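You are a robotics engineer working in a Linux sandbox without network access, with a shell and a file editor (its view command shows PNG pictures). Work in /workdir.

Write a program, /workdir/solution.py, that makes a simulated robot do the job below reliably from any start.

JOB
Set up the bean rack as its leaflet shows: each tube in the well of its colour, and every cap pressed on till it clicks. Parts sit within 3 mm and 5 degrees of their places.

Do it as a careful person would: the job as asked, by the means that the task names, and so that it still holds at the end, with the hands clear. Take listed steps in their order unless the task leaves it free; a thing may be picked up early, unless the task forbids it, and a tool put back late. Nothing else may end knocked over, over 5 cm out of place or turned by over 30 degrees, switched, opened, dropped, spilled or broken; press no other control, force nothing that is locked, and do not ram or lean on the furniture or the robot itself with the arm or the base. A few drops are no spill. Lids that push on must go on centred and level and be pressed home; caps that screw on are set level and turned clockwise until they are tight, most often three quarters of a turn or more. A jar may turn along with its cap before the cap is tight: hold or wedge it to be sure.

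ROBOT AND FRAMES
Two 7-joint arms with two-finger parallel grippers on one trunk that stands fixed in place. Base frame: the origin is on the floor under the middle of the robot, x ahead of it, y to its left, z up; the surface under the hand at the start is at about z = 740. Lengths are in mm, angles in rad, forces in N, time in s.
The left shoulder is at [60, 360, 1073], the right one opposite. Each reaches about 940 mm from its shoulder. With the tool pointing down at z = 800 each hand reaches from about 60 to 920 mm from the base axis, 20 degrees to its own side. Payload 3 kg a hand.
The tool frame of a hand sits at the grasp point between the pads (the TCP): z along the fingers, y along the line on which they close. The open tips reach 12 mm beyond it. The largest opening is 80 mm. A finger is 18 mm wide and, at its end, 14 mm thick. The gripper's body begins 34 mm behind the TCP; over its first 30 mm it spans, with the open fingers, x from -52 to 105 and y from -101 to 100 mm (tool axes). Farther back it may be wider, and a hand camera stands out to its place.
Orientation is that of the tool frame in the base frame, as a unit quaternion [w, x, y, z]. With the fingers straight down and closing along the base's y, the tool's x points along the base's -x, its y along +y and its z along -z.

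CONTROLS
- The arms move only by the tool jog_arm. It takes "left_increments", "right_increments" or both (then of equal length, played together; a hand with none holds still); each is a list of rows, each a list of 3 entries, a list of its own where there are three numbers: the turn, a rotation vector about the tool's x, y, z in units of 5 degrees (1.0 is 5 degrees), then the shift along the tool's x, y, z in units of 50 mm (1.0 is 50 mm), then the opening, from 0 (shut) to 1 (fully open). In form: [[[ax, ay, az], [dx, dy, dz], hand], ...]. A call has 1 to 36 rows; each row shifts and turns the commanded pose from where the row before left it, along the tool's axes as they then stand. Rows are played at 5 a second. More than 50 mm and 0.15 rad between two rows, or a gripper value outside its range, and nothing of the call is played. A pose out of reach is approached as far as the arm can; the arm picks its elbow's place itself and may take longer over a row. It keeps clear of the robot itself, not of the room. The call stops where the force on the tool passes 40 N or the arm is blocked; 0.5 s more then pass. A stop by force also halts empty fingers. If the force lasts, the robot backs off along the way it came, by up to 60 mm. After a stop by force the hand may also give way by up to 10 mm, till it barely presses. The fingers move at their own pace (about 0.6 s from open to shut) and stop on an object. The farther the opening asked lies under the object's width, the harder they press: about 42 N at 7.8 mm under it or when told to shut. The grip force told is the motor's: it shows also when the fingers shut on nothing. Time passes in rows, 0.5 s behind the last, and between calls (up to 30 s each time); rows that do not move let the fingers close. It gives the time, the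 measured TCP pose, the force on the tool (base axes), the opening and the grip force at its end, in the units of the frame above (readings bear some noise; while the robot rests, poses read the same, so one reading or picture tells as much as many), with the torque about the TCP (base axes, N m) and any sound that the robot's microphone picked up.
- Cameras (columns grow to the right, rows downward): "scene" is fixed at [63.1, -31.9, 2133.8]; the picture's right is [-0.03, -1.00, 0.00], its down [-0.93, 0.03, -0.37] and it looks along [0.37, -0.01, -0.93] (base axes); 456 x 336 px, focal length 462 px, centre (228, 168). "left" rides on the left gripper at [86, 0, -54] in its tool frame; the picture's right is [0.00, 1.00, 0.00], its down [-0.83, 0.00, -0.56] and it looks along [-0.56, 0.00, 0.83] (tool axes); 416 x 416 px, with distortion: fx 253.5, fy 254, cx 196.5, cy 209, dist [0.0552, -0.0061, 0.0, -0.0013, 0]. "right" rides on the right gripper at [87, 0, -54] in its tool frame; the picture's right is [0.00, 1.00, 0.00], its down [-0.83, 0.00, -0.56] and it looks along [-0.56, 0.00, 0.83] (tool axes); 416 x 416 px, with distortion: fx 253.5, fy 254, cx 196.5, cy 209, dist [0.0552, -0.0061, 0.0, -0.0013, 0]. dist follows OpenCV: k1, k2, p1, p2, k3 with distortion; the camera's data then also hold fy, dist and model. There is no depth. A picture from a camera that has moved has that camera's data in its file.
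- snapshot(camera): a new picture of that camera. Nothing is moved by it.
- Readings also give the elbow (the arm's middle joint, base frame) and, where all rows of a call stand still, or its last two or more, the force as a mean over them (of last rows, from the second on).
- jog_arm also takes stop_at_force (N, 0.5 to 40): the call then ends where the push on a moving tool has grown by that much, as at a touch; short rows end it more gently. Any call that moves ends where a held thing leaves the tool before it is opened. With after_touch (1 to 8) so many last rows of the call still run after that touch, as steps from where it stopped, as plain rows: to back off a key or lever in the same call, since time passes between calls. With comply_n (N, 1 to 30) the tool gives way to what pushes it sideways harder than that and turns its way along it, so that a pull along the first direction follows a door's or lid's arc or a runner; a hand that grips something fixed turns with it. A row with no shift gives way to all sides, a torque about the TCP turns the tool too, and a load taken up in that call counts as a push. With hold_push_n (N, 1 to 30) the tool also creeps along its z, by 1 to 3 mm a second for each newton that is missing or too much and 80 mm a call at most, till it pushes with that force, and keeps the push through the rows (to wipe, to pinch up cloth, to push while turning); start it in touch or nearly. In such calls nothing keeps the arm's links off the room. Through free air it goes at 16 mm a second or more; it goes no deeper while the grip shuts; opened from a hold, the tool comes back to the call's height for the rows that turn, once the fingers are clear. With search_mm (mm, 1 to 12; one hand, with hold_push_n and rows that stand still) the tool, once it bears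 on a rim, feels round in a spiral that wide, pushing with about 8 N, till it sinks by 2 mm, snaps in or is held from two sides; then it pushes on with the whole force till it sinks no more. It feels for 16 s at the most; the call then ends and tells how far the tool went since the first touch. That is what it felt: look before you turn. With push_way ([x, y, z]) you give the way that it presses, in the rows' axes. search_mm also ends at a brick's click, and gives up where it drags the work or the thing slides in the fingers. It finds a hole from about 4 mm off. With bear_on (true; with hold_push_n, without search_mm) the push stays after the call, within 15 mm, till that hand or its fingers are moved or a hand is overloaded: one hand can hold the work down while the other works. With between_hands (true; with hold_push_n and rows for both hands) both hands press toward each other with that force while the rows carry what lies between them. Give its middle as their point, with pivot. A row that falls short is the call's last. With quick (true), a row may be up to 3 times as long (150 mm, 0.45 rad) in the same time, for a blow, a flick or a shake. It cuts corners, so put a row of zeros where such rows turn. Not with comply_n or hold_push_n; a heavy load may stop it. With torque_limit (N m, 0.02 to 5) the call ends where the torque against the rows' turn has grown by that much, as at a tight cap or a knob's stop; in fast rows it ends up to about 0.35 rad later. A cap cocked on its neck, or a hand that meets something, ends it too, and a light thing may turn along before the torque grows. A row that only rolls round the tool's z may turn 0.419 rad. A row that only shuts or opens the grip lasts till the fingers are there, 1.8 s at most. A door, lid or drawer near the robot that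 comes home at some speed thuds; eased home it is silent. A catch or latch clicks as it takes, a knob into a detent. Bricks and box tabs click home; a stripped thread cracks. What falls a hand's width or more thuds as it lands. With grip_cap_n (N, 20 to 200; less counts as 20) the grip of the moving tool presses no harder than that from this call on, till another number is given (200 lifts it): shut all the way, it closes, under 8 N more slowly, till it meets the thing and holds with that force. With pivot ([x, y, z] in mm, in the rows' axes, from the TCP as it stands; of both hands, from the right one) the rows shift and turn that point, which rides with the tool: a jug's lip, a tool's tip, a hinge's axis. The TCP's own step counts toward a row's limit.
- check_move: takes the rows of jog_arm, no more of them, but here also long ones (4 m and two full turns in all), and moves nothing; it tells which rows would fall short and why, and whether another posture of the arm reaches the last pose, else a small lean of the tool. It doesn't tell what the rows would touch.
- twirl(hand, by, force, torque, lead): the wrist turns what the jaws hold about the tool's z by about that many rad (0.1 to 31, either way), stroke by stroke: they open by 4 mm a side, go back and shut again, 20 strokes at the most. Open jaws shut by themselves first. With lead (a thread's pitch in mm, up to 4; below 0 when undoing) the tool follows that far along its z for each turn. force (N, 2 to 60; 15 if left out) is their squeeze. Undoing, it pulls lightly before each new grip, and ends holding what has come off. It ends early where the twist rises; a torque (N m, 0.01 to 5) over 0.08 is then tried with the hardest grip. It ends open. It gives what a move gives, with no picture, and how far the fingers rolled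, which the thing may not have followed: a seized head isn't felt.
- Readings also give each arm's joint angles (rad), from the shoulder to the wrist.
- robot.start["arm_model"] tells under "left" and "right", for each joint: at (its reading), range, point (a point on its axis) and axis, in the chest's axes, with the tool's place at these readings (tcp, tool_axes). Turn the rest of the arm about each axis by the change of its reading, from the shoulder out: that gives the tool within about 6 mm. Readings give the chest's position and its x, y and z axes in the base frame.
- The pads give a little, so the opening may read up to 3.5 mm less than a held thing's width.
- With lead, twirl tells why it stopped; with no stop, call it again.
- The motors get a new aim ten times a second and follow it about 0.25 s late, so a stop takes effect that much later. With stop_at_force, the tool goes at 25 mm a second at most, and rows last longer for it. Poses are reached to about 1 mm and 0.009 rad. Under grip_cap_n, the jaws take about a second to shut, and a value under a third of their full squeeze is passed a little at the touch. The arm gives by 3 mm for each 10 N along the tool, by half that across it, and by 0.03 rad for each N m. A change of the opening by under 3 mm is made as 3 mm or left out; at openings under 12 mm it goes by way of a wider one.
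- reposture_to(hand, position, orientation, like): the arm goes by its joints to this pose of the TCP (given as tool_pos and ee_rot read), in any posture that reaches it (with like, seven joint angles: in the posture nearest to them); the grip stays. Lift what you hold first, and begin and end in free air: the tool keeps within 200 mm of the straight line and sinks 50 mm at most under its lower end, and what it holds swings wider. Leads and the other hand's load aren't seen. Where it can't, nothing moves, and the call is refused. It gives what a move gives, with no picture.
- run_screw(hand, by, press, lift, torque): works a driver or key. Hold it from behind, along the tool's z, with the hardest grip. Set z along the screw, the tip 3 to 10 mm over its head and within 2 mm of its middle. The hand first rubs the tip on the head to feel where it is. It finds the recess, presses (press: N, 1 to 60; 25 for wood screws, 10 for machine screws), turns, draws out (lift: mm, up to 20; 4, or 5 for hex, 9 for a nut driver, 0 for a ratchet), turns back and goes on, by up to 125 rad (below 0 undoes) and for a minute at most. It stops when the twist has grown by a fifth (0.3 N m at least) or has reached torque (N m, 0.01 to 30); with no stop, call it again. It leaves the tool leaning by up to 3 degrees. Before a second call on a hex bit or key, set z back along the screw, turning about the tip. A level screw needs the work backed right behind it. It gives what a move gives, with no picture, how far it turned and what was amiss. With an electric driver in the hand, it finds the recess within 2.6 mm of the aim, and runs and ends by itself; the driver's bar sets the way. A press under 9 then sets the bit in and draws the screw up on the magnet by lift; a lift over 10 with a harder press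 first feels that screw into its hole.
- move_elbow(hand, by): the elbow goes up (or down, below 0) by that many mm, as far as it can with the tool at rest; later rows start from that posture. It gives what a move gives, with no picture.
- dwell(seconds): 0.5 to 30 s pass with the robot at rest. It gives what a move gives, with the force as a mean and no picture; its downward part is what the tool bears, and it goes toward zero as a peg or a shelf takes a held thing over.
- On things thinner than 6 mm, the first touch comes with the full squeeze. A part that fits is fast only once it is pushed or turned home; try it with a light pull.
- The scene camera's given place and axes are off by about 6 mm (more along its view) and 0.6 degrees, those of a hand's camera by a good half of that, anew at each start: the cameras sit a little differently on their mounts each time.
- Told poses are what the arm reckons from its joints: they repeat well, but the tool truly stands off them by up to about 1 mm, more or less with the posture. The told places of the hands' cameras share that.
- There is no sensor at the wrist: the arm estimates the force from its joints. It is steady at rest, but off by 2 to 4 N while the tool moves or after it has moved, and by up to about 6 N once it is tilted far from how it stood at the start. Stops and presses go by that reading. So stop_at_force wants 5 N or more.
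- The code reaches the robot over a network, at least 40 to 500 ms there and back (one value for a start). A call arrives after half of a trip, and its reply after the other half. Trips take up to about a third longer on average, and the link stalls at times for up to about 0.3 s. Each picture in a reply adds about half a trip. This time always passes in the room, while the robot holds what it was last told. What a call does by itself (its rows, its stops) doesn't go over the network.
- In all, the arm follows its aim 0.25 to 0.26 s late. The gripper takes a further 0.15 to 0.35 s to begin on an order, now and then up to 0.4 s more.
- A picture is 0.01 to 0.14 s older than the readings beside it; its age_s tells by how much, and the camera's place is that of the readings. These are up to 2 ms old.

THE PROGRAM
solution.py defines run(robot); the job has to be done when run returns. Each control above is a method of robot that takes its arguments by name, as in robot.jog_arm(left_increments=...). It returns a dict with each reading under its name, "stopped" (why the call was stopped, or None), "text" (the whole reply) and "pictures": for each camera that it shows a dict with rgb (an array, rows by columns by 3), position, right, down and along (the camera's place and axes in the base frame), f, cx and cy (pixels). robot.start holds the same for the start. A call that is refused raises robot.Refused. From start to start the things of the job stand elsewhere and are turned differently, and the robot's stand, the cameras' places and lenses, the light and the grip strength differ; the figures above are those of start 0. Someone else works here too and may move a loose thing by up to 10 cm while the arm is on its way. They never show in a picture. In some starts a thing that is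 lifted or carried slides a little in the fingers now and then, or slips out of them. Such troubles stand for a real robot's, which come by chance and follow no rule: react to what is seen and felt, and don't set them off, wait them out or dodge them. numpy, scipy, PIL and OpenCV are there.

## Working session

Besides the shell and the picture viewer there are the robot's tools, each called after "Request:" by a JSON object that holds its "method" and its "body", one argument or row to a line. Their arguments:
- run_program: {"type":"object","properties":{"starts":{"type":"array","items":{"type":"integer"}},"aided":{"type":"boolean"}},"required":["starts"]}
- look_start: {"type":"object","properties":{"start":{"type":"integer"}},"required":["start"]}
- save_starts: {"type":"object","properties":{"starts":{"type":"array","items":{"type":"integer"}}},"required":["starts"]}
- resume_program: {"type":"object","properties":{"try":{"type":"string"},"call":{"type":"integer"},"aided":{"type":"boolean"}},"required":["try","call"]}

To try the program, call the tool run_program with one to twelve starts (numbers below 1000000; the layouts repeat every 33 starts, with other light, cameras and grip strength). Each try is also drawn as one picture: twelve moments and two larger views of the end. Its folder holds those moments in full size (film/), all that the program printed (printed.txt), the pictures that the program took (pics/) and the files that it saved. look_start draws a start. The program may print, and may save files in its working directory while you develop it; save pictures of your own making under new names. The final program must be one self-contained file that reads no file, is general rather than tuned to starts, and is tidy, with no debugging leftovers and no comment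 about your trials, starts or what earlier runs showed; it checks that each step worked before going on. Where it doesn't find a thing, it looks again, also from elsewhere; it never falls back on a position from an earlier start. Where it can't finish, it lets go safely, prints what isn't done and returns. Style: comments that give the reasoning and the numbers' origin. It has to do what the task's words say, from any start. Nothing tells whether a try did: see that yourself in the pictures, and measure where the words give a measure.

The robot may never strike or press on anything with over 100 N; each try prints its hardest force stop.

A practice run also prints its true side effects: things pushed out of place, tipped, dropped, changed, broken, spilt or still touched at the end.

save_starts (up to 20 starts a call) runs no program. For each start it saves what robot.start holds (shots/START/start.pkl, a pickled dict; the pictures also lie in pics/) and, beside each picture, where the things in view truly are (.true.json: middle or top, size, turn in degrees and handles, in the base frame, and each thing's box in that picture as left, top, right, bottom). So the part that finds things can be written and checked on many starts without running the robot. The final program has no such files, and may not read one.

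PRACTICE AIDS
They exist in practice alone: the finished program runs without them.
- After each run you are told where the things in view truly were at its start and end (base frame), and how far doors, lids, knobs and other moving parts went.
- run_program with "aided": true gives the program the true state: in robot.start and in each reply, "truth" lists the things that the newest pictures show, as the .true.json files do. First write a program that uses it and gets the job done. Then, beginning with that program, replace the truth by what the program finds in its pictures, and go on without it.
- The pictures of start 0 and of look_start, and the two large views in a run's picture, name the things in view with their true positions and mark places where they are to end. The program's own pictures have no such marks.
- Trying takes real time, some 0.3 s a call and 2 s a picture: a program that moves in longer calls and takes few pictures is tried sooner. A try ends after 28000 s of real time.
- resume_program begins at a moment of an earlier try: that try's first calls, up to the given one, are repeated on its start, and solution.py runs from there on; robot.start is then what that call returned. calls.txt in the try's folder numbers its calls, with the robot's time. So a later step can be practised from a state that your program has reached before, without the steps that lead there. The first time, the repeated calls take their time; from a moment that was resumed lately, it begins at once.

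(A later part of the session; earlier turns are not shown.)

```bash
cd /workdir && cat src/c_vision.py
```

```text
# ---------------------------------------------------------------- pictures

def ramp(value, low, high):
    return np.clip((value - low) / (high - low), 0, 1)


def corners(box):
    return np.array(list(itertools.product(*np.transpose(box))), float)


class View:
    """One picture of a hand camera, with the maps that the searches read."""

    def __init__(self, picture, hand, tool, gap, mounts):
        self.hand, self.tool, self.mounts = hand, tool, mounts
        self.told = pose(picture["position"], axes(picture["along"], np.array(picture["right"])))
        self.focal = np.array([picture["f"], picture.get("fy", picture["f"])])
        self.centre = np.array([picture["cx"], picture["cy"]])
        self.dist = np.array(picture.get("dist", np.zeros(5)), float)
        self.rgb = picture["rgb"].astype(np.float32)
        smooth = cv2.GaussianBlur(self.rgb, (0, 0), 0.8)
        hue, saturation, _ = cv2.split(cv2.cvtColor((smooth + 3) / 258, cv2.COLOR_RGB2HSV))
        self.light = np.log(smooth.mean(2) + 8)
        self.red, self.blue = np.log(smooth[..., 0] + 8), np.log(smooth[..., 2] + 8)
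        self.paint = {name: ramp(np.abs((hue - middle + 180) % 360 - 180), spread + 3, spread - 3)
                      * ramp(saturation, least - 0.07, least + 0.03)
                      for name, (middle, spread, least) in PAINT.items()}
        self.wood = ramp(np.abs(hue - 32), 22, 16) * ramp(saturation, 0.2, 0.3) * ramp(saturation, 0.75, 0.68)
        self.free = np.zeros(self.light.shape, np.float32)
        self.free[2:-2, 2:-2] = 1
        for box in hand_boxes(gap)[:6]:
            # 2 mm of margin, but none on the pads' side, where a held thing shows
            self.hide(apply(tool, corners(box + [[-2, 0, -1], [2, 0, 0]])))

    @property
    def camera(self):
        return self.told @ self.mounts[self.hand]

    def hide(self, points):
        """Takes the picture of a convex body out of use."""
        pixels = self.project(points, limit=3)
        pixels = pixels[np.isfinite(pixels).all(1)]
        if len(pixels):
            cv2.fillConvexPoly(self.free, cv2.convexHull(np.round(pixels).astype(np.int32)), 0)

    def project(self, points, limit=1.4):
        """Pixels of the points; not a number behind the camera and far outside the picture."""
        local = apply(inverse(self.camera), points)
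        xy = local[..., :2] / np.where(local[..., 2:] > 10, local[..., 2:], np.nan)
        x, y = xy[..., 0], xy[..., 1]
        k1, k2, p1, p2, k3 = self.dist
        r2 = x * x + y * y
        r2 = np.where(r2 < limit ** 2, np.minimum(r2, 2), np.nan)
        scale = 1 + r2 * (k1 + r2 * (k2 + r2 * k3))
        bent = np.stack([x * scale + 2 * p1 * x * y + p2 * (r2 + 2 * x * x),
                         y * scale + 2 * p2 * x * y + p1 * (r2 + 2 * y * y)], -1)
        return bent * self.focal + self.centre

    def on_level(self, pixel, height):
        """Where the pixel's ray meets a level plane."""
        K = np.array([[self.focal[0], 0, self.centre[0]], [0, self.focal[1], self.centre[1]], [0, 0, 1]])
        ray = self.camera[:3, :3] @ np.r_[cv2.undistortPoints(np.float64([[pixel]]), K, self.dist).ravel(), 1]
        return self.camera[:3, 3] + ray * (height - self.camera[2, 3]) / min(ray[2], -1e-3)

    def scale(self, point):
        """Pixels per mm at the point."""
        return self.focal[0] / np.linalg.norm(point - self.camera[:3, 3], axis=-1)

    def read(self, image, points):
        """The image's values at the points, and whether each is in sight."""
        pixels = self.project(points)
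        return sample(image, pixels), sample(self.free, pixels) > 0.99


def sample(image, pixels):
    """Bilinear values; 0 outside the image."""
    flat = np.nan_to_num(pixels.reshape(-1, 2), nan=-9).astype(np.float32)
    rows = np.concatenate([flat, np.zeros((1024 - len(flat) % 1024, 2), np.float32)]).reshape(-1, 1024, 2)
    values = cv2.remap(image, rows, None, cv2.INTER_LINEAR).reshape((-1,) + image.shape[2:])
    return values[:len(flat)].reshape(pixels.shape[:-1] + image.shape[2:])


# ---------------------------------------------------------------- outlines, and fitting them to edges
# An outline gives, for a camera at `eye` in the thing's frame, pieces (points, tangents, outward ways, kind).
# The kind says what the edge looks like going outward: "fall" gets darker, a colour's name leaves that colour,
# "any" is any change.

def ring(radius, z=0.0, count=24, x=0.0):
    way = np.array([heading(a) for a in (np.arange(count) + 0.5) * 2 * np.pi / count])
    return way * radius + (x, 0, z), np.cross(Z, way), way


def hole(x, radius, count=20):
    points, tangents, way = ring(radius, 0, count, x)
    return points, tangents, -way, "fall"


def rectangle(middle, half, counts):
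    points, tangents, ways = [], [], []
    for (along, across), count, sign in itertools.product(((0, 1), (1, 0)), [counts], (-1, 1)):
        for t in np.linspace(-0.85, 0.85, count[along]):
            tangents.append(np.eye(3)[along])
            ways.append(np.eye(3)[across] * sign)
            points.append(middle + tangents[-1] * t * half[along] + ways[-1] * half[across])
    return np.array(points), np.array(tangents), np.array(ways)


def part(piece, keep, kind):
    return piece[0][keep], piece[1][keep], piece[2][keep], kind


def faces(piece, eye):
    """Whether the side wall at each point is turned to the eye."""
    return ((eye - piece[0]) * piece[2]).sum(1) > 0


def flanks(eye, radius, heights, kind):
    """The two straight sides of a cylinder round z."""
    spread = np.arccos(min(1, radius / max(np.hypot(eye[0], eye[1]), 1e-6)))
    ways = np.repeat([heading(np.arctan2(eye[1], eye[0]) + s * spread) for s in (-1, 1)], len(heights), axis=0)
    piece = ways * radius + np.outer(np.tile(heights, 2), Z), np.tile(Z, (len(ways), 1)), ways
    return part(piece, np.full(len(ways), spread > 0.5), kind)


def plank_outline(half, holes, counts=(18, 4), kind="fall"):
    """Where a plank's side is in sight, its upper edge hardly shows, so that edge is left out."""
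    edge = rectangle(np.zeros(3), half, counts)
    return lambda eye: holes + [part(edge, ~faces(edge, eye), kind)]


board_outline = plank_outline(BOARD_HALF, [], (30, 16), "any")
bar_face = plank_outline(BAR_HALF, [hole(well_x(c), HOLE_RADIUS) for c in COLOURS]
                         + [hole(s * POST_X, PIN_HOLE_RADIUS, 8) for s in (-1, 1)])
block_outline = plank_outline(BLOCK_HALF, [hole(well_x(c), WELL_RADIUS) for c in COLOURS])
LABELS = [rectangle(np.array([well_x(c), LABEL_Y, -WELL_DEPTH]), LABEL_HALF, (5, 3)) + (c,) for c in COLOURS]


def bar_outline(eye):
    """The face that is turned to the eye, unless the eye only grazes it."""
    depth = BAR_THICK * (eye[2] < 0)
    return [(p[0] - Z * depth,) + p[1:] for p in bar_face(eye) if abs(eye[2]) > 0.25 * abs(eye[1])]


def base_outline(eye):
    # From behind, the block hides the labels' inner edges.
    return block_outline(eye) + [part(p, (p[2][:, 1] < 0.5) | (eye[1] < 0.2 * eye[2]), p[3]) for p in LABELS]


def rack_outline(eye):
    """The base with the bar on it: the bar, and the labels where it does not hide them."""
    labels = [part(p, np.full(len(p[0]), eye[1] < 0.1 * eye[2]), p[3]) for p in LABELS]
    return labels + [(p[0] + BAR_SEAT[:3, 3],) + p[1:] for p in bar_outline(eye - BAR_SEAT[:3, 3])]


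def tube_outline(colour, foil=False, in_rack=False):
    def outline(eye):
        lowest = 4 if in_rack else BAND[0]  # the bar's upper face lies 2 mm over a seated tube's middle
        pieces = [flanks(eye, TUBE_RADIUS, np.linspace(lowest + 4, BAND[1] - 4, 10), colour)]
        for z, way in zip(BAND, (-Z, Z)):
            points, tangents, radial = ring(TUBE_RADIUS, z, 32)
            square_on = (unit(eye - points) * radial).sum(1) > 0.15
            pieces.append(part((points, tangents, np.tile(way, (32, 1))), square_on & (z >= lowest), colour))
        if foil and eye[2] > TUBE_HALF + 15:
            pieces.append(ring(FOIL_RADIUS, TUBE_HALF, 32) + ("any",))
        return pieces
    return outline


def cap_outline(eye):
    """The rim turned to the eye, the far rim where the wall is in sight, the flanks, and the bore's near side."""
    up = np.sign(eye[2])
    near, far = ring(CAP_RADIUS, up * CAP_HALF, 36), ring(CAP_RADIUS, -up * CAP_HALF, 36)
    points, tangents, ways = bore = ring(CAP_BORE, -CAP_HALF)
    return [part(near, ~faces(near, eye), "white"), part(near, faces(near, eye), "any" if up > 0 else "fall"),
            part(far, faces(far, eye), "white"), flanks(eye, CAP_RADIUS, (-5, 0, 5), "white"),
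            part((points, tangents, -ways), faces(bore, eye) & (up < 0), "fall")]


def edge_strength(view, pixels, kind):
    """How much of an edge of this kind lies at each place of the search lines (0.5 px apart)."""
    slope = gaussian_filter1d(sample(view.rgb, pixels), 1.6, axis=1, order=1, mode="nearest") * 2
    if kind == "fall":
        return -slope.mean(2)
    if kind == "white":  # against wood, blue falls the most; against the grey board, red does
        return np.maximum(-slope[..., 2], np.maximum(-slope[..., 0], slope[..., 0] - slope[..., 2]))
    strength = np.sqrt((slope ** 2).mean(2))
    if kind in PAINT:
        paint = np.pad(sample(view.paint[kind], pixels), ((0, 0), (6, 6)), "edge")
        strength *= np.clip(paint[:, :-12] - paint[:, 12:], 0, 1)
    return strength


def find_edges(view, outline, T, reach):
    """Looks across the outline, `reach` mm to either side.

    Returns for each point in sight: how it moves across its edge with a nudge of T (px), how far its edge lies
    (px) and whether one was found.
    """
    span = np.ceil(np.clip(reach * view.scale(T[:3, 3]), 1.5, 20))
    steps = np.arange(-span - 1, span + 1.1, 0.5)
    slopes, misses, found = [np.zeros((0, 6))], [np.zeros(0)], [np.zeros(0, bool)]
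    for points, tangents, ways, kind in outline(inverse(T)[:3] @ view.camera[:, 3]):
        pixels, along, outward, *moved = view.project(apply(T, points + 0.1 * np.array(
            [0 * points, tangents, ways] + [0 * points + axis for axis in (X, Y, Z)])))
        normal = unit((along - pixels) @ [[0, 1], [-1, 0]])
        normal *= np.sign(((outward - pixels) * normal).sum(1))[:, None]
        lines = pixels[:, None] + steps[:, None] * normal[:, None]
        clear = sample(view.free, lines) > 0.99
        seen = clear[:, np.abs(steps) <= 2].all(1)
        if not seen.any():
            continue
        strength = edge_strength(view, lines[seen], kind)
        inner = strength[:, 1:-1]
        peaks = (inner > strength[:, :-2]) & (inner >= strength[:, 2:]) & clear[seen][:, 1:-1]
        best = (inner * peaks / (1 + (steps[1:-1] / span) ** 2)).argmax(1)
        row = np.arange(len(best))
        before, top, after = (strength[row, best + k] for k in range(3))
        misses.append(steps[best + 1] + 0.25 * (before - after) / np.minimum(before - 2 * top + after, -1e-6))
        found.append(peaks[row, best] & (top > 2.5))
        shift = ((np.array(moved) - pixels) * normal).sum(2).T[seen] / 0.1
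        slopes.append(np.hstack([shift, np.cross(points[seen], shift)]))
    return np.vstack(slopes), np.concatenate(misses), np.concatenate(found)


EDGE_NOISE = 0.5                                   # px; neighbouring points err alike
ARM_NOISE = np.diag([0.4] * 3 + [0.08 * DEG] * 3) ** 2  # how far one picture's told pose is off against another's
FREE = np.array([30, 30, 30, 0.3, 0.3, 0.3])


def equations(edges, step, tolerance):
    """One picture's normal equations for a nudge, with stray edges weighted down."""
    slopes, misses, found = edges
    weights = found / (1 + ((misses - slopes @ step) / tolerance) ** 2) ** 2 / EDGE_NOISE ** 2
    H, g = slopes.T @ (slopes * weights[:, None]), slopes.T @ (weights * misses)
    fade = np.linalg.inv(np.eye(6) + H @ ARM_NOISE)
    return fade @ H, fade @ g


def fit(views, outline, start, slack=FREE, reaches=(8, 5, 3, 2, 1.5), frame=np.eye(4)):
    """Fits a pose, held to `start` within `slack` (shifts and turns in the axes of `frame`).

    Returns it, the share of its outline that lies on edges, and how many points of it were in sight.
    """
    scaled = np.kron(np.eye(2), frame[:3, :3].T @ start[:3, :3]) / np.asarray(slack, float)[:, None]
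    T, prior = start, scaled.T @ scaled
    for reach in reaches:
        edges = [find_edges(view, outline, T, reach) for view in views]
        drift = inverse(start) @ T
        pull = -prior @ np.r_[drift[:3, 3], rotvec(drift[:3, :3])]
        step = np.zeros(6)
        for share in (1, 0.6, 0.4, 0.3):
            parts = [equations(e, step, max(0.9, share * reach * v.scale(T[:3, 3]))) for e, v in zip(edges, views)]
            step = np.linalg.solve(prior + sum(H for H, _ in parts), pull + sum(g for _, g in parts))
        T = T @ nudge(step)
    hits = np.concatenate([found & (np.abs(misses - slopes @ step) < max(1.2, 0.5 * reach * view.scale(T[:3, 3])))
                           for view, (slopes, misses, found) in zip(views, edges)])
    return T, hits.sum() / max(len(hits), 1), len(hits)


def calibrate(views, things, mounts):
    """Finds how the cameras really sit on the hands, from things (outline, pose, slack) seen from many sides."""
    poses = [T for _, T, _ in things]
    slack = np.concatenate([[3] * 3 + [0.4 * DEG] * 3] * 2 + [s for _, _, s in things])
    total = np.zeros(len(slack))
    for reach in (8, 5, 3, 2, 2):
        A, b = np.diag(1 / slack ** 2), -total / slack ** 2
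        for view, (k, (outline, _, _)) in itertools.product(views, enumerate(things)):
            edges = find_edges(view, outline, poses[k], reach)
            if edges[2].sum() < 40:
                continue
            # Moving the camera looks like moving the thing the other way.
            relative = inverse(poses[k]) @ view.camera
            R, p = relative[:3, :3], relative[:3, 3]
            link = np.zeros((6, len(slack)))
            first = 6 * HANDS.index(view.hand)
            link[:, first:first + 6] = -np.block([[R, np.cross(p, R.T).T], [0 * R, R]])
            link[:, 12 + 6 * k:18 + 6 * k] = np.eye(6)
            H, g = equations(edges, np.zeros(6), max(1.2, 0.5 * reach * view.scale(poses[k][:3, 3])))
            A, b = A + link.T @ H @ link, b + link.T @ g
        step = np.linalg.solve(A, b)
        total += step
        for hand, change in zip(HANDS, step[:12].reshape(2, 6)):
            mounts[hand] = mounts[hand] @ nudge(change)
        poses = [T @ nudge(change) for T, change in zip(poses, step[12:].reshape(-1, 6))]
    return poses
```

```bash
cd /workdir && cat src/d_find.py
```

```text
# ---------------------------------------------------------------- finding the things

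CELL = 3.0
WORK_AREA = ((180, -560), (1060, 620))
GRID = np.stack(np.meshgrid(*[np.arange(low, high, CELL) for low, high in np.transpose(WORK_AREA)]), -1)
LEVEL = np.array([30, 30, 0.5, 0.2 * DEG, 0.2 * DEG, 0.3])  # slack of a thing that stands flat at a known height


def level(height):
    """The cells of the table's plan, at this height."""
    return np.dstack([GRID, np.full(GRID.shape[:2], height)])


def on_plan(image, points):
    return sample(image, (points[..., :2] - WORK_AREA[0]) / CELL)


def fuse(views, height, measure):
    """A plan of measure(view, pixels), averaged over the views; steep views count the most, and one alone less."""
    points, total, weight = level(height), 0, 0.15
    for view in views:
        pixels = view.project(points)
        share = cv2.erode(sample(view.free, pixels), np.ones((15, 15))) * unit(view.camera[:3, 3] - points)[..., 2] ** 2
        total, weight = total + share * measure(view, pixels), weight + share
    return (total / weight).astype(np.float32)


def peaks(image, height, least, count):
    top = (image == maximum_filter(image, 9)) & (image > least)
    return level(height)[top][np.argsort(-image[top])[:count]]


def annulus_mean(image, inner, outer):
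    n = int(outer / CELL)
    radius = CELL * np.hypot(*np.mgrid[-n:n + 1, -n:n + 1])
    kernel = ((radius >= inner) & (radius <= outer)).astype(np.float32)
    return cv2.filter2D(image, -1, kernel / kernel.sum())


def around(image, radius, count):
    """The plan's values at so many points on a circle round each cell."""
    steps = [np.round(heading(a)[:2] * radius / CELL).astype(int) for a in np.arange(count) * 2 * np.pi / count]
    return np.array([np.roll(image, step, (0, 1)) for step in steps])


def stripes(image):
    """How much of the plan's value goes on to both sides, which a spot of a cap's or a hole's size does not."""
    return np.minimum(*np.split(around(image, 26, 24), 2)).max(0)


def wood_plan(views, height):
    return fuse(views, height, lambda view, pixels: sample(view.wood, pixels))


def find_board(views):
    """The board, as the rectangle that has no wood just inside its edge and wood just outside."""
    wood = wood_plan(views, BOARD - 6)
    offsets = CELL * np.dstack(np.mgrid[-115:116, -115:116][::-1])
    best = -1.0, None
    for yaw in np.arange(-178, 0, 4) * DEG:
        beyond = (np.abs(offsets @ turn(Z * yaw)[:2, :2]) - BOARD_HALF).max(2)
        kernel = (np.sign(beyond) * (np.abs(beyond) < 24)).astype(np.float32)
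        match = cv2.filter2D(wood, -1, kernel / (kernel > 0).sum(), borderType=cv2.BORDER_CONSTANT)
        if match.max() > best[0]:
            best = match.max(), pose(level(BOARD).reshape(-1, 3)[match.argmax()], turn(Z * yaw))
    return fit(views, board_outline, best[1], LEVEL, (14, 10, 6, 4))[0] if best[0] > 0.25 else None


def find_leaflet(views, board):
    """The leaflet behind the board, as the sheet that has wood before its foot and beside its lower corners."""
    up = np.array([0, np.sin(LEAFLET_LEAN), np.cos(LEAFLET_LEAN)])
    edge = [(X * x, up, -Y) for x in np.linspace(-190, 190, 8)]
    edge += [(X * side * LEAFLET_HALF_WIDTH + up * v, -X * side, X * side) for side in (-1, 1) for v in (20, 50, 80, 110)]
    probes = np.array([[point + 7 * inward for point, inward, _ in edge], [point + 7 * out for point, _, out in edge]])

    def best_of(start, xs, ys, yaws):
        poses = np.array([start @ pose((x, y, 0), turn(Z * yaw)) for x, y, yaw in itertools.product(xs, ys, yaws)])
        points = np.einsum("nij,skj->nski", poses[:, :3, :3], probes) + poses[:, None, None, :3, 3]
        total, weight = 0, 1
        for view in views:
            wood, seen = view.read(view.wood, points)
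            total, weight = total + seen.all(1) * (wood[:, 1] - wood[:, 0]), weight + seen.all(1)
        scores = (total / weight).mean(1)
        return scores.max(), poses[scores.argmax()]

    behind = board @ pose((0, BOARD_HALF[1], TABLE - BOARD))
    _, T = best_of(behind, np.arange(-500, 501, 12), np.arange(5, 130, 10), np.array([-4, 0, 4]) * DEG)
    score, T = best_of(T, np.arange(-16, 17, 4), np.arange(-12, 13, 3), np.arange(-4, 5) * DEG)
    return T if score > 0.15 else None


def best_rows(maps, height):
    """Rows of five marks a pitch apart, mark k being read in maps[k]: (score, pose of the middle), the best first."""
    ways, rows = np.array([heading(a) for a in np.arange(0, 360, 2) * DEG]), []
    for k, image in enumerate(maps):
        for peak in peaks(image, height, 0.03, 16):
            marks = [on_plan(m, peak + ways * PITCH * (j - k)).clip(0) for j, m in enumerate(maps)]
            scores = np.sqrt(marks).mean(0)
            way = ways[scores.argmax()]
            rows.append((scores.max(), pose(peak + way * PITCH * (2 - k), axes(Z, way))))
    rows.sort(key=lambda row: -row[0])
    return [row for k, row in enumerate(rows) if all(distance(row[1], T) > 15 for _, T in rows[:k])]


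def best_fit(results, least):
    T, share, _ = max(results, key=lambda result: result[1], default=(None, 0, 0))
    return T if share > least else None


def find_base(views, outline, last_seen):
    """The base, by its row of coloured labels. The bands of tubes in it make a row too, which lies to one side."""
    slack, reaches = (20, 20, 6, 0.07, 0.07, 0.1), (12, 10, 8, 5, 3)
    rows, results = [], [] if last_seen is None else [fit(views, outline, last_seen, LEVEL, reaches[2:])]
    for support in (BOARD, TABLE):
        height = support + BASE_HEIGHT - WELL_DEPTH
        maps = [annulus_mean(fuse(views, height, lambda v, pixels: sample(v.paint[c], pixels)), 0, 9) for c in COLOURS]
        rows += best_rows(maps, height)[:1]
    for aside, (score, row) in itertools.product((0, 14, -14, 28, -28, 42, -42, 56, -56, 70, -70), rows):
        if score > 0.3 and (aside == 0 or best_fit(results, 0.5) is None):
            results.append(fit(views, outline, row @ pose((0, aside - LABEL_Y, WELL_DEPTH)), slack, reaches))
    return best_fit(results, 0.22)  # until the cameras are calibrated, as little as a third may match


def find_bar(views, base):
    """The loose bar, by its row of holes: dark spots in wood, or on the table just their rims."""
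    def holes(view, pixels):
        light = sample(view.light, pixels)
        depth = annulus_mean(light, 18, 22) - annulus_mean(light, 0, 14)
        return np.clip(depth, 0, 0.6) * annulus_mean(sample(view.wood, pixels), 18, 22) ** 2

    rows, results = [], []
    for height in (BAR_ON_RESTS, BOARD + BAR_THICK, TABLE + BAR_THICK, base[2, 3] + PIN_TOP + BAR_THICK / 2):
        local = apply(inverse(base), level(height))
        off_block = (np.abs(local[..., 0]) > 130) | (np.abs(local[..., 1]) > 25) | (local[..., 2] > SHOULDER)
        plan = fuse(views, height, holes)
        rows.append(best_rows([(plan - stripes(plan)) * off_block] * 5, height))
    # If it has fallen, it may lean on something, and then its holes stand out less.
    for rank, along, roll in itertools.product(range(2), (0, -PITCH, PITCH), (0, -50, 50)):
        for _, row in [found[rank] for found in rows if len(found) > rank]:
            T, share, count = fit(views, bar_outline, row @ pose(X * along, turn(X * roll * DEG)), FREE, (12, 10, 8, 6))
            if count > 150 and distance(T, base) > 15 and T[2, 3] > TABLE + 5:  # not the base's wells
                results.append((T, share, count))
        if best_fit(results, 0.8) is not None:
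            break
    return best_fit(results, 0.5)


def band_scores(views, colour, poses):
    """For each pose, how well the band would be of the colour and its surroundings not: 0 to 1."""
    middles, axis = np.array([T[:3, 3] for T in poses]), np.array([T[:3, 2] for T in poses])
    # (angle round the tube from the eye, radius, height)
    inside = [(a, TUBE_RADIUS, z) for a in (-0.8, 0, 0.8) for z in np.linspace(BAND[0] + 5, BAND[1] - 5, 5)]
    outside = [(a, TUBE_RADIUS + 6, z) for a in (-1.5, 1.5) for z in np.linspace(BAND[0] + 5, BAND[1] - 5, 3)]
    outside += [(a, TUBE_RADIUS, z) for a in (-0.5, 0, 0.5) for z in (BAND[0] - 8, BAND[1] + 8)]
    angle, radius, height = np.array(inside + outside).T[..., None]
    total, weight = 0, 0.2
    for view in views:
        sight = unit(view.camera[:3, 3] - middles)
        across = np.cross(axis, sight)
        side, front = unit(across)[:, None], unit(np.cross(across, axis))[:, None]
        paint, seen = view.read(view.paint[colour], middles[:, None] + height * axis[:, None]
                                + radius * (np.cos(angle) * front + np.sin(angle) * side))
        share = seen.all(1) * (across ** 2).sum(1) * np.minimum(view.scale(middles), 1)
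        score = paint[:, :len(inside)].mean(1) - 1.5 * paint[:, len(inside):].mean(1)
        total, weight = total + share * score.clip(0), weight + share
    return total / weight


def foil_end_lead(views, T):
    """Above 0 if T's z points to the foil: 15 mm beyond the band it is clear there, and dark with beans below."""
    middle, axis, total, weight = apply(T, Z * BAND_MIDDLE), T[:3, 2], 0, 0.02
    for view in views:
        side = unit(np.cross(axis, view.camera[:3, 3] - middle))
        front, levels, squareness = np.cross(side, axis), [], 1
        for end in (1, -1):
            tip = middle + end * axis * (BAND[1] - BAND_MIDDLE + 15.5)
            slant = end * axis @ unit(view.camera[:3, 3] - tip)
            # Seen aslant, the beans reach farthest on the tube's near or far side.
            outermost = -front * np.clip(30 * slant, -11, 11)
            probes = [tip + outermost + axis * along + side * across for along in (-2, 2) for across in (-6, 0, 6)]
            levels.append(view.read(view.red, np.array(probes)))
            squareness *= 1 - slant ** 2
        if levels[0][1].all() and levels[1][1].all():
            share = (squareness * min(view.scale(middle), 1.5)) ** 2
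            total, weight = total + share * (np.median(levels[0][0]) - np.median(levels[1][0])), weight + share
    return total / weight


def shows_foil(view, T):
    """Whether the end that T's z points to is the foil: that shines, while the bottom is as dark as the beans."""
    end = view.read(view.light, apply(T, np.vstack([ring(radius, TUBE_HALF)[0] for radius in (3, 6, 9, 11)])))[0]
    wall = ring(TUBE_RADIUS, BAND[1] + 4)
    beans = view.read(view.light, apply(T, wall[0][faces(wall, inverse(T)[:3] @ view.camera[:, 3])]))[0]
    return len(beans) == 0 or np.percentile(end, 96) - np.percentile(beans, 15) > 0.45


def stands_on_its_foil(views, colour, seat):
    """Whether the tube in the rack is upside down, which puts the upper edge of its band 8 mm lower."""
    def edge(eye):
        return tube_outline(colour, in_rack=True)(eye)[2:]

    (_, upright, _), (_, reversed_, count) = (
        fit(views, edge, shifted(seat, -Z * drop), (0.8, 0.8, 1, DEG, DEG, DEG), (3, 2, 1.5)) for drop in (0, sum(BAND)))
    return count > 5 and reversed_ > upright + 0.45


def is_upright(T):
    return T[2, 2] > 0.7


def settle_tube(views, colour, T, reaches=(12, 8, 5, 3, 2)):
    """Fits a tube near T. A lying one gets its z towards the foil."""
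    if is_upright(T):
        return fit(views, tube_outline(colour), pose(T[:3, 3]), (30, 30, 1.5, 0.5 * DEG, 0.5 * DEG, 0.01), reaches)
    T, share, count = fit(views, tube_outline(colour), T, (30, 30, 3, 0.3, 0.3, 0.5), reaches)
    return T @ TUBE_REVERSED if foil_end_lead(views, T) < 0 else T, share, count


def find_tube(views, colour):
    """A loose tube, by its band: each patch of the colour suggests poses, and all views judge them."""
    guesses = []
    for view in views:
        mask = cv2.morphologyEx((view.paint[colour] * view.free > 0.5).astype(np.uint8), cv2.MORPH_CLOSE, np.ones((3, 3)))
        _, _, stats, centroids = cv2.connectedComponentsWithStats(mask)
        for area, pixel in zip(stats[1:, cv2.CC_STAT_AREA], centroids[1:]):
            spot = view.on_level(pixel, BOARD + 20)
            inside = (spot[:2] > WORK_AREA[0]).all() and (spot[:2] < WORK_AREA[1]).all()
            if inside and 250 < area / view.scale(spot) ** 2 < 4500:  # a band shows 30 x 53 mm, more when it stands
                for support in (TABLE, BOARD):
                    # What shows of a standing band lies 12 mm before the tube's axis on average.
                    front = view.on_level(pixel, support + TUBE_HALF + BAND_MIDDLE)
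                    guesses.append(pose(front + 12 * unit((front - view.camera[:3, 3]) * (1, 1, 0)) - Z * BAND_MIDDLE))
                    middle = view.on_level(pixel, support + TUBE_RADIUS + 6) - 6 * Z
                    guesses += [pose(middle - heading(a) * BAND_MIDDLE, axes(heading(a), Z))
                                for a in np.arange(0, 180, 15) * DEG]
    if not guesses:
        return None
    tried, results = [], []
    for k in np.argsort(-band_scores(views, colour, guesses)):
        if len(tried) < 5 and all(np.linalg.norm(guesses[k][:3, 3] - T[:3, 3]) > 12 for T in tried):
            tried.append(guesses[k])
            T, share, count = settle_tube(views, colour, guesses[k])
            results.append((T, band_scores(views, colour, [T])[0] * share, count))
    return best_fit(results, 0.15)


def hollowness(views, T):
    """Above 0 if the end of the cap that T's z points to is the open one: its rim is lighter than what lies within."""
    total, weight = 0, 0.05
    for view in views:
        facing = T[:3, 2] @ unit(view.camera[:3, 3] - T[:3, 3])
        radii = (CAP_RADIUS - 1.3, CAP_RADIUS - 2.3, CAP_BORE - 3, CAP_BORE - 6)
        light, seen = view.read(view.light, apply(T, [ring(r, np.sign(facing) * CAP_HALF)[0] for r in radii]))
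        seen = seen.all(0)
        if seen.mean() > 0.6:
            contrast = np.median((light[:2].max(0) - light[2:].min(0))[seen])
            share = (facing * min(view.scale(T[:3, 3]), 2)) ** 2
            total, weight = total + share * np.sign(facing) * (contrast - 0.08), weight + share
    return total / weight


def settle_cap(views, T):
    """Fits a cap near T, with its z towards the closed end. One that is nearly flat stands on the table or board."""
    T, share, count = fit(views, cap_outline, T, (30, 30, 8, 0.3, 0.3, 0.3), (10, 8, 5, 3, 2, 1.5))
    support = min(TABLE, BOARD, key=lambda height: abs(T[2, 3] - CAP_HALF - height))
    tilt = np.arccos(min(1, abs(T[2, 2])))
    if tilt < 14 * DEG and abs(T[2, 3] - CAP_HALF - support) < 4:
        T = pose((T[0, 3], T[1, 3], support + CAP_HALF))
    elif 24 * DEG < tilt < 58 * DEG and abs(T[2, 3] - LEANING_HEIGHT) < 7:
        # Its shaded wall hardly shows, which makes it look steeper than it can be.
        frame = pose((T[0, 3], T[1, 3], LEANING_HEIGHT), axes(Z, T[:3, 2] * np.sign(T[2, 2])))
        T = fit(views, cap_outline, frame @ pose(R=turn(Y * LEANING_TILT)), (30, 30, 0.3, 3 * DEG, 0.3 * DEG, 0.3),
                (8, 5, 3, 2, 1.5), frame)[0]
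    return T @ REVERSED if hollowness(views, T) > 0 else T, share, count


def find_caps(views, board, taken):
    """The poses of loose caps, the surest first. `taken` tells for points whether another thing is there."""
    def stands_out(view, pixels):
        # A cap is lighter than the board and less brown than the table, to nearly all sides.
        maps = [annulus_mean(sample(m, pixels), 0, 9) for m in (view.red, view.blue)]
        red, blue = (m - around(m, 33, 8) for m in maps)
        return np.clip(np.sort(np.maximum(blue, 2 * (blue - red)), 0)[1:4].mean(0), 0, 0.6)

    def ridges(view, pixels):
        thin = cv2.morphologyEx(view.light, cv2.MORPH_TOPHAT, np.ones((7, 7)))
        return sample(cv2.dilate(np.minimum(thin, 0.4), np.ones((3, 3))), pixels)

    height = TABLE + 20  # between the tops of caps on the table and the middles of those on the board
    blobs, found = fuse(views, height, stands_out), []
    blobs = annulus_mean(np.sort(around(blobs, 7, 8), 0)[1] - 0.7 * stripes(blobs), 0, 5)  # a cap fills a disc
    spots = [spot for spot in peaks(blobs, height, 0.05, 60) if not taken(spot)][:16]
    for support in (TABLE, BOARD):  # of one that is upside down, just the thin rim may stand out
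        rings = np.sort(around(fuse(views, support + 2 * CAP_HALF, ridges), (CAP_RADIUS + CAP_BORE) / 2, 16), 0)[3]
        spots += [spot for spot in peaks(rings, height, 0.08, 30) if not taken(spot)][:4]
    for spot in spots:
        if any(np.linalg.norm(T[:2, 3] - spot[:2]) < 20 for _, T in found):
            continue
        near = [v for v in views if v.scale(spot) > 0.45 and v.read(v.free, spot)[1]]
        local = apply(inverse(board), spot)
        beyond = np.abs(local[:2]) - BOARD_HALF
        guesses = [pose(spot + Z * (support + CAP_HALF - height)) for support, possible in
                   ((BOARD, beyond.max() < 8), (TABLE, beyond.max() > 8)) if possible]
        if abs(beyond.max()) < 30:  # it may lean on the board's edge
            outward = board[:3, beyond.argmax()] * np.sign(local[beyond.argmax()])
            guesses.append(pose(spot, axes(Z + 0.7 * outward, outward)))
        results = [settle_cap(near, T) for T in guesses if near]
        if best_fit(results, 0.7) is None:  # or lie on its side
            results += [settle_cap(near, pose(spot + Z * (guesses[0][2, 3] + CAP_HALF - height), axes(heading(a), Z)))
                        for a in np.arange(0, 180, 45) * DEG if near]
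        T, share, count = max(results, key=lambda result: result[1], default=(None, 0, 0))
        if share > 0.68 and count > 60 and T[2, 3] < BOARD + 35 and not taken(T[:3, 3]):
            found.append((share, T))
    found = [T for _, T in sorted(found, key=lambda entry: -entry[0])]
    return [T for k, T in enumerate(found) if all(distance(T, other) > 25 for other in found[:k])]
```

```bash
cd /workdir && cat src/e_room.py
```

```text
# ---------------------------------------------------------------- the room and the parts in it

ROOMY = 15.0  # more clearance than this makes no difference
# The wall at the table's left end, its window's frame and the sill, in base axes from the board's middle.
LEFT_WALL = (((-2000, 560, -800), (2000, 900, 2000)), ((-2000, 535, 200), (-60, 900, 2000)),
             ((-2000, 480, 200), (-60, 900, 260)))


class Solid:
    """A box between two corners in the frame T, or the cylinder round z that fills it, to be kept `margin` off."""

    def __init__(self, T, box, is_round=False, margin=2.5):
        low, high = np.array(box, float)
        self.T, self.half = T @ pose((low + high) / 2), (high - low) / 2
        self.is_round, self.margin = is_round, margin
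        extent = np.abs(self.T[:3, :3]) @ self.half
        self.low, self.high = self.T[:3, 3] - extent, self.T[:3, 3] + extent

    def distance(self, points):
        local = np.abs((points - self.T[:3, 3]) @ self.T[:3, :3])
        if self.is_round:
            local[..., 0], local[..., 1] = np.hypot(local[..., 0], local[..., 1]), 0
        beyond = local - self.half
        return np.linalg.norm(beyond.clip(0), axis=-1) + np.minimum(beyond.max(-1), 0) - self.margin

    def skin(self, spacing):
        ticks = [np.linspace(-half, half, int(2 * half / spacing) + 2) for half in self.half]
        points = np.stack(np.meshgrid(*ticks), -1).reshape(-1, 3)
        points = points[(np.abs(points) > self.half - 0.01).any(1)]
        if self.is_round:
            points[:, :2] /= np.maximum(np.hypot(points[:, 0], points[:, 1]) / self.half[0], 1)[:, None]
        return apply(self.T, points)


@lru_cache(maxsize=None)
def hand_skin(gap):
    """Points on the hand, each with a radius: the body's are sparser than the fingers', so they are thicker."""
    skins = [Solid(np.eye(4), box).skin(7 if k < 6 else 14) for k, box in enumerate(hand_boxes(gap))]
    return np.vstack([np.c_[skin, np.full(len(skin), 0 if k < 6 else 3)] for k, skin in enumerate(skins)])


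def carried(skin, poses):
    poses = np.reshape(poses, (-1, 4, 4))
    return skin[:, :3] @ poses[:, :3, :3].transpose(0, 2, 1) + poses[:, None, :3, 3]


def gaps(skin, path, solids, within):
    """The room between a skin that is carried along the path and each solid that may come within so many mm."""
    points, radii = carried(skin, path).reshape(-1, 3), np.tile(skin[:, 3], len(path))
    columns = np.ascontiguousarray(points.T)
    low, high, thickness = columns.min(1), columns.max(1), radii.max()
    for solid in solids:
        slack = within + thickness + solid.margin
        if np.maximum(solid.low - high, low - solid.high).max() < slack:
            near = ((columns > solid.low[:, None] - slack) & (columns < solid.high[:, None] + slack)).all(0)
            if near.any():
                yield (solid.distance(points[near]) - radii[near]).min()


def clearance(skin, path, solids, enough=ROOMY):
    return min([enough, *gaps(skin, path, solids, enough)])


def is_clear(skin, path, solids, room=0.0):
    return all(gap >= room for gap in gaps(skin, path, solids, room))


def fitting(skin, options, solids):
    """Those of the (cost, pose) options in which the skin is clear of the solids, the cheapest first."""
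    options = sorted(options, key=lambda option: option[0])
    few, left = skin[::11], np.arange(len(options))
    points = carried(few, [T for _, T in options])
    for solid in solids:  # a few of the points rule out most poses at little cost
        left = left[(solid.distance(points[left]) >= few[:, 3]).all(1)]
    return (options[k] for k in left if is_clear(skin, [options[k][1]], solids))


class Part:
    """A part of the rack. T is its pose, or None while that is unknown; `grip` is its pose in the hand that holds it."""
    boxes, is_round, width, step = [], False, 0.0, 30  # step: mm a row while it is carried
    entry, hover = 0.0, 25.0  # how far over its seat it first meets the rack, and from where the seat is looked at
    weight = 1.0
    least_share = 0.45  # so much of its outline shows at least when it is in the rack

    def __init__(self, name):
        self.name, self.T, self.hand, self.grip = name, None, None, None
        self.seated, self.failures = False, 0

    def solids(self, T=None):
        return [Solid(self.T if T is None else T, box, self.is_round) for box in self.boxes]

    def skin(self, T):
        return np.vstack([solid.skin(8) for solid in self.solids(T)])

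    def displacement(self, A, B):
        """How far its corners lie apart between two poses."""
        points = np.vstack([corners(box) for box in self.boxes]) * ((0.7, 0.7, 1) if self.is_round else 1)
        return np.linalg.norm(apply(A, points) - apply(B, points), axis=1).max()

    def fit(self, views, start, *how, outline=None):
        T, share, count = fit(views, outline or self.outline, start, *how)
        if self.is_round:  # a turn about its own axis does not show, so it must not drift
            T = pose(T[:3, 3], turn(swing(start[:3, 2], T[:3, 2])) @ start[:3, :3])
        return T, share, count

    def span(self, grip):
        """How wide it is between the fingers, for a grip or its inverse."""
        return self.width

    def squared(self, grip):
        """The grip once the pads have centred the part and turned it parallel to themselves."""
        across = unit(grip[1, :3] * (self.is_round, 1, 0))
        grip = pose(R=turn(swing(grip[:3, :3] @ across, Y))) @ grip
        return shifted(grip, -Y * grip[1, 3])

    def spins(self):
        """The turns about its z that leave it looking the same."""
        return [pose(R=turn(Z * a * DEG)) for a in range(0, 360, 15 if self.is_round else 180)]

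    def resting(self, R):
        """The rotation nearest to R in which it rests on a level top."""
        return turn(swing(R[:, 2], Z if R[2, 2] > -0.3 else -Z)) @ R

    def settle(self):
        """If it seems to lie nearly level on the table or the board, it does so exactly."""
        T = pose(self.T[:3, 3], self.resting(self.T[:3, :3]))
        low = self.skin(T)[:, 2].min()
        rise = min(TABLE - low, BOARD - low, key=abs)
        if abs(rise) < 3.5 and self.displacement(T, self.T) < 3.5:
            self.T = shifted(T, Z * rise)

    def shoving_yaws(self):
        """The headings in which it goes straight when it is pushed at its middle."""
        if self.is_round and abs(self.T[2, 2]) > 0.7:
            return np.arange(0, 360, 30) * DEG
        length = self.T[:3, 2 if self.is_round else 0]
        return np.arctan2(length[1], length[0]) + np.arange(0, 360, 90) * DEG

    def grasps(self):
        """(cost, tool pose in its frame): the fingers close across it, at any slant about their closing line."""
        first = pose(R=axes(Z, self.T[2, :3] + 1e-3 * X)) if self.is_round else np.eye(4)  # x points uphill
        spins = np.array(self.spins())
        return [(cost, grasp) for cost, slant, spot, back in self.holds()
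                for grasp in first @ pose(spot) @ spins @ tool_pose((0, 0, 0), 0, slant * DEG) @ pose(-Z * back)]


HALF_TURNS = [np.eye(4), pose(R=turn(Z * np.pi))]
SLANTS = (0, -12, 12, -24, 24)


class Base(Part):
    boxes = [((-143, -46, -BASE_HEIGHT), (143, 30, -WELL_DEPTH)), ((-121, -23, -WELL_DEPTH), (121, 23, 0))]
    boxes += [((x - 9, -9, -WELL_DEPTH), (x + 9, 9, PIN_TOP)) for x in (-POST_X, POST_X)]
    width, weight, step = 2 * BLOCK_HALF[1], 16.0, 18  # gently, as the fingers get only 6 mm of the block
    outline = staticmethod(base_outline)

    def holds(self):
        """(cost, slant, spot, how far the TCP stays back). The tips stop 3 mm over the plate, and then feel for it.

        With more slant, just a corner of each pad would hold it, and it would swing.
        """
        return [((slant / 8) ** 2, slant, Z * (3 - WELL_DEPTH), 12 + 9 * np.tan(abs(slant) * DEG))
                for slant in (0, -6, 6, -12, 12)]


class Bar(Part):
    boxes = [((-143, y, -BAR_THICK), (143, y + 8, 0)) for y in (-23, 15)]  # the wood to both sides of the holes
    width, entry, hover = 2 * BAR_HALF[1], PIN_TOP - SHOULDER, 55.0
    outline = seated_outline = staticmethod(bar_outline)

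    def holds(self):
        return [((x / 70) ** 2 + (slant / 15) ** 2 + (back + 3) / 4, slant, X * x, back)
                for x in range(-125, 126, 25) for slant in SLANTS for back in (-3, 1, 4.5)]

    def grasps(self):
        """Where something lies against its side, the fingers can still go into two holes."""
        return super().grasps() + [
            (9 + (x / 50) ** 2 + (slant / 12) ** 2 + back / 4, tool_pose(X * x, yaw * DEG, slant * DEG) @ pose(-Z * back))
            for x in (-75, -25, 25, 75) for yaw in (-90, 90) for slant in (0, -10, 10, -20, 20) for back in (2, 4.5)]

    def span(self, grip):
        return self.width if abs(grip[1, 1]) > 0.5 else WEB

    def squared(self, grip):
        return grip if self.span(grip) == WEB else super().squared(grip)


class Tube(Part):
    boxes, is_round = [((-TUBE_RADIUS, -TUBE_RADIUS, -TUBE_HALF), (TUBE_RADIUS, TUBE_RADIUS, TUBE_HALF))], True
    width, entry, hover = 2 * TUBE_RADIUS, BAR_SEAT[2, 3] + WELL_DEPTH, 75.0
    least_share = 0.35

    def __init__(self, colour):
        super().__init__(colour + " tube")
        self.colour, self.outline, self.turned = colour, tube_outline(colour, foil=True), False
        self.seated_outline = tube_outline(colour, foil=True, in_rack=True)

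    def resting(self, R):
        return super().resting(R) if abs(R[2, 2]) > 0.7 else turn(swing(R[:, 2], unit(R[:, 2] * (1, 1, 0)))) @ R

    def holds(self):
        """From an end, or from the side. There the camera had best be away from the end that is handed over."""
        return [((slant / 15) ** 2, 90 - 90 * end + slant, Z * end * (TUBE_HALF - 15), 0)
                for end in (1, -1) for slant in SLANTS] + [
            (cost + back / 4 + (side > 0) + max(0, abs(slant) - 24) / 3, side * 90 + slant, Z * z, back)
            for cost, z in ((0, 0), (0.5, -14), (1.5, -28), (6, 14), (7, 28))
            for side in (-1, 1) for slant in SLANTS + (-36, 36, -48, 48) for back in (0, 2, 5)]


class Cap(Part):
    boxes, is_round = [((-CAP_RADIUS, -CAP_RADIUS, -CAP_HALF), (CAP_RADIUS, CAP_RADIUS, CAP_HALF))], True
    width, entry, hover = 2 * CAP_RADIUS, 2 * CAP_HALF - 4, 62.0
    outline = seated_outline = staticmethod(cap_outline)
    least_share = 0.6  # a bare tube's end matches up to half of it

    def __init__(self, tube):
        super().__init__(f"cap for the {tube.name}")
        self.tube, self.clicked = tube, False

    def holds(self):
        """With the TCP 5.5 mm short of its middle, the tips stay 2.5 mm over what it stands on."""
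        return [((((slant + 90) % 180 - 90) / 15) ** 2 + (back - 5.5) / 3, slant, 0 * Z, back)
                for slant in range(-180, 180, 6) for back in (5.5, 7.5, 10)]


class Room:
    """What the hands have to keep clear of."""

    def __init__(self):
        self.base, self.bar, self.tubes = Base("base"), Bar("guide bar"), [Tube(colour) for colour in COLOURS]
        self.caps = [Cap(tube) for tube in self.tubes]
        self.parts = [self.base, self.bar] + self.tubes + self.caps
        self.board = self.leaflet = self.wood = None

    def held_by(self, hand):
        return next((p for p in self.parts if p.hand == hand), None)

    def standing(self):
        return [p for p in self.parts if p.T is not None and not p.hand]

    def solids(self, without=()):
        solids = [Solid(np.eye(4), ((0, -2000, 0), (2000, 2000, TABLE)), margin=1)]
        if self.board is not None:
            x, y = BOARD_HALF
            boxes = [((-x, -y, TABLE - BOARD), (x, y, 0))] + [((r - 5, -105, 0), (r + 5, -45, 9)) for r in (-75, 75)]
            solids += [Solid(self.board, box, margin=1) for box in boxes]  # the board, and the bar's rests on it
            solids.append(Solid(self.board, ((-2000, 340, -20), (2000, 900, 2000))))  # the wall behind the table
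            solids += [Solid(pose(self.board[:3, 3]), box) for box in LEFT_WALL]
        if self.leaflet is not None:
            sheet = (-LEAFLET_HALF_WIDTH, 0, 0), (LEAFLET_HALF_WIDTH, 150, LEAFLET_LENGTH)
            solids.append(Solid(self.leaflet @ pose(R=turn(-X * LEAFLET_LEAN)), sheet, margin=10))
        return solids + [solid for p in self.standing() if p not in without for solid in p.solids()]

    def clutter(self, points):
        """How much of the table under these points is covered, by whatever thing: 0 to 1."""
        on_board = (np.abs(apply(inverse(self.board), points)[:, :2]) < np.add(BOARD_HALF, 8)).all(1)
        return np.mean(~on_board * ramp(on_plan(self.wood, points), 0.6, 0.2))

    def is_safe(self, spot):
        """Whether the spot is well inside the table, whose edge lies 400 mm before the board's middle."""
        x, y, _ = apply(inverse(self.board), spot)
        return abs(x) < 480 and y > -370

    def under(self, part):
        """What has to be in place before this part."""
        return part.tube if part in self.caps else self.bar if part in self.tubes else self.base

    def seat_of(self, part):
        if part is self.bar:
            return self.base.T @ BAR_SEAT
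        if part in self.tubes:
            return self.base.T @ pose((well_x(part.colour), 0, TUBE_HALF - WELL_DEPTH))
        return part.tube.T @ CAP_SEAT
```

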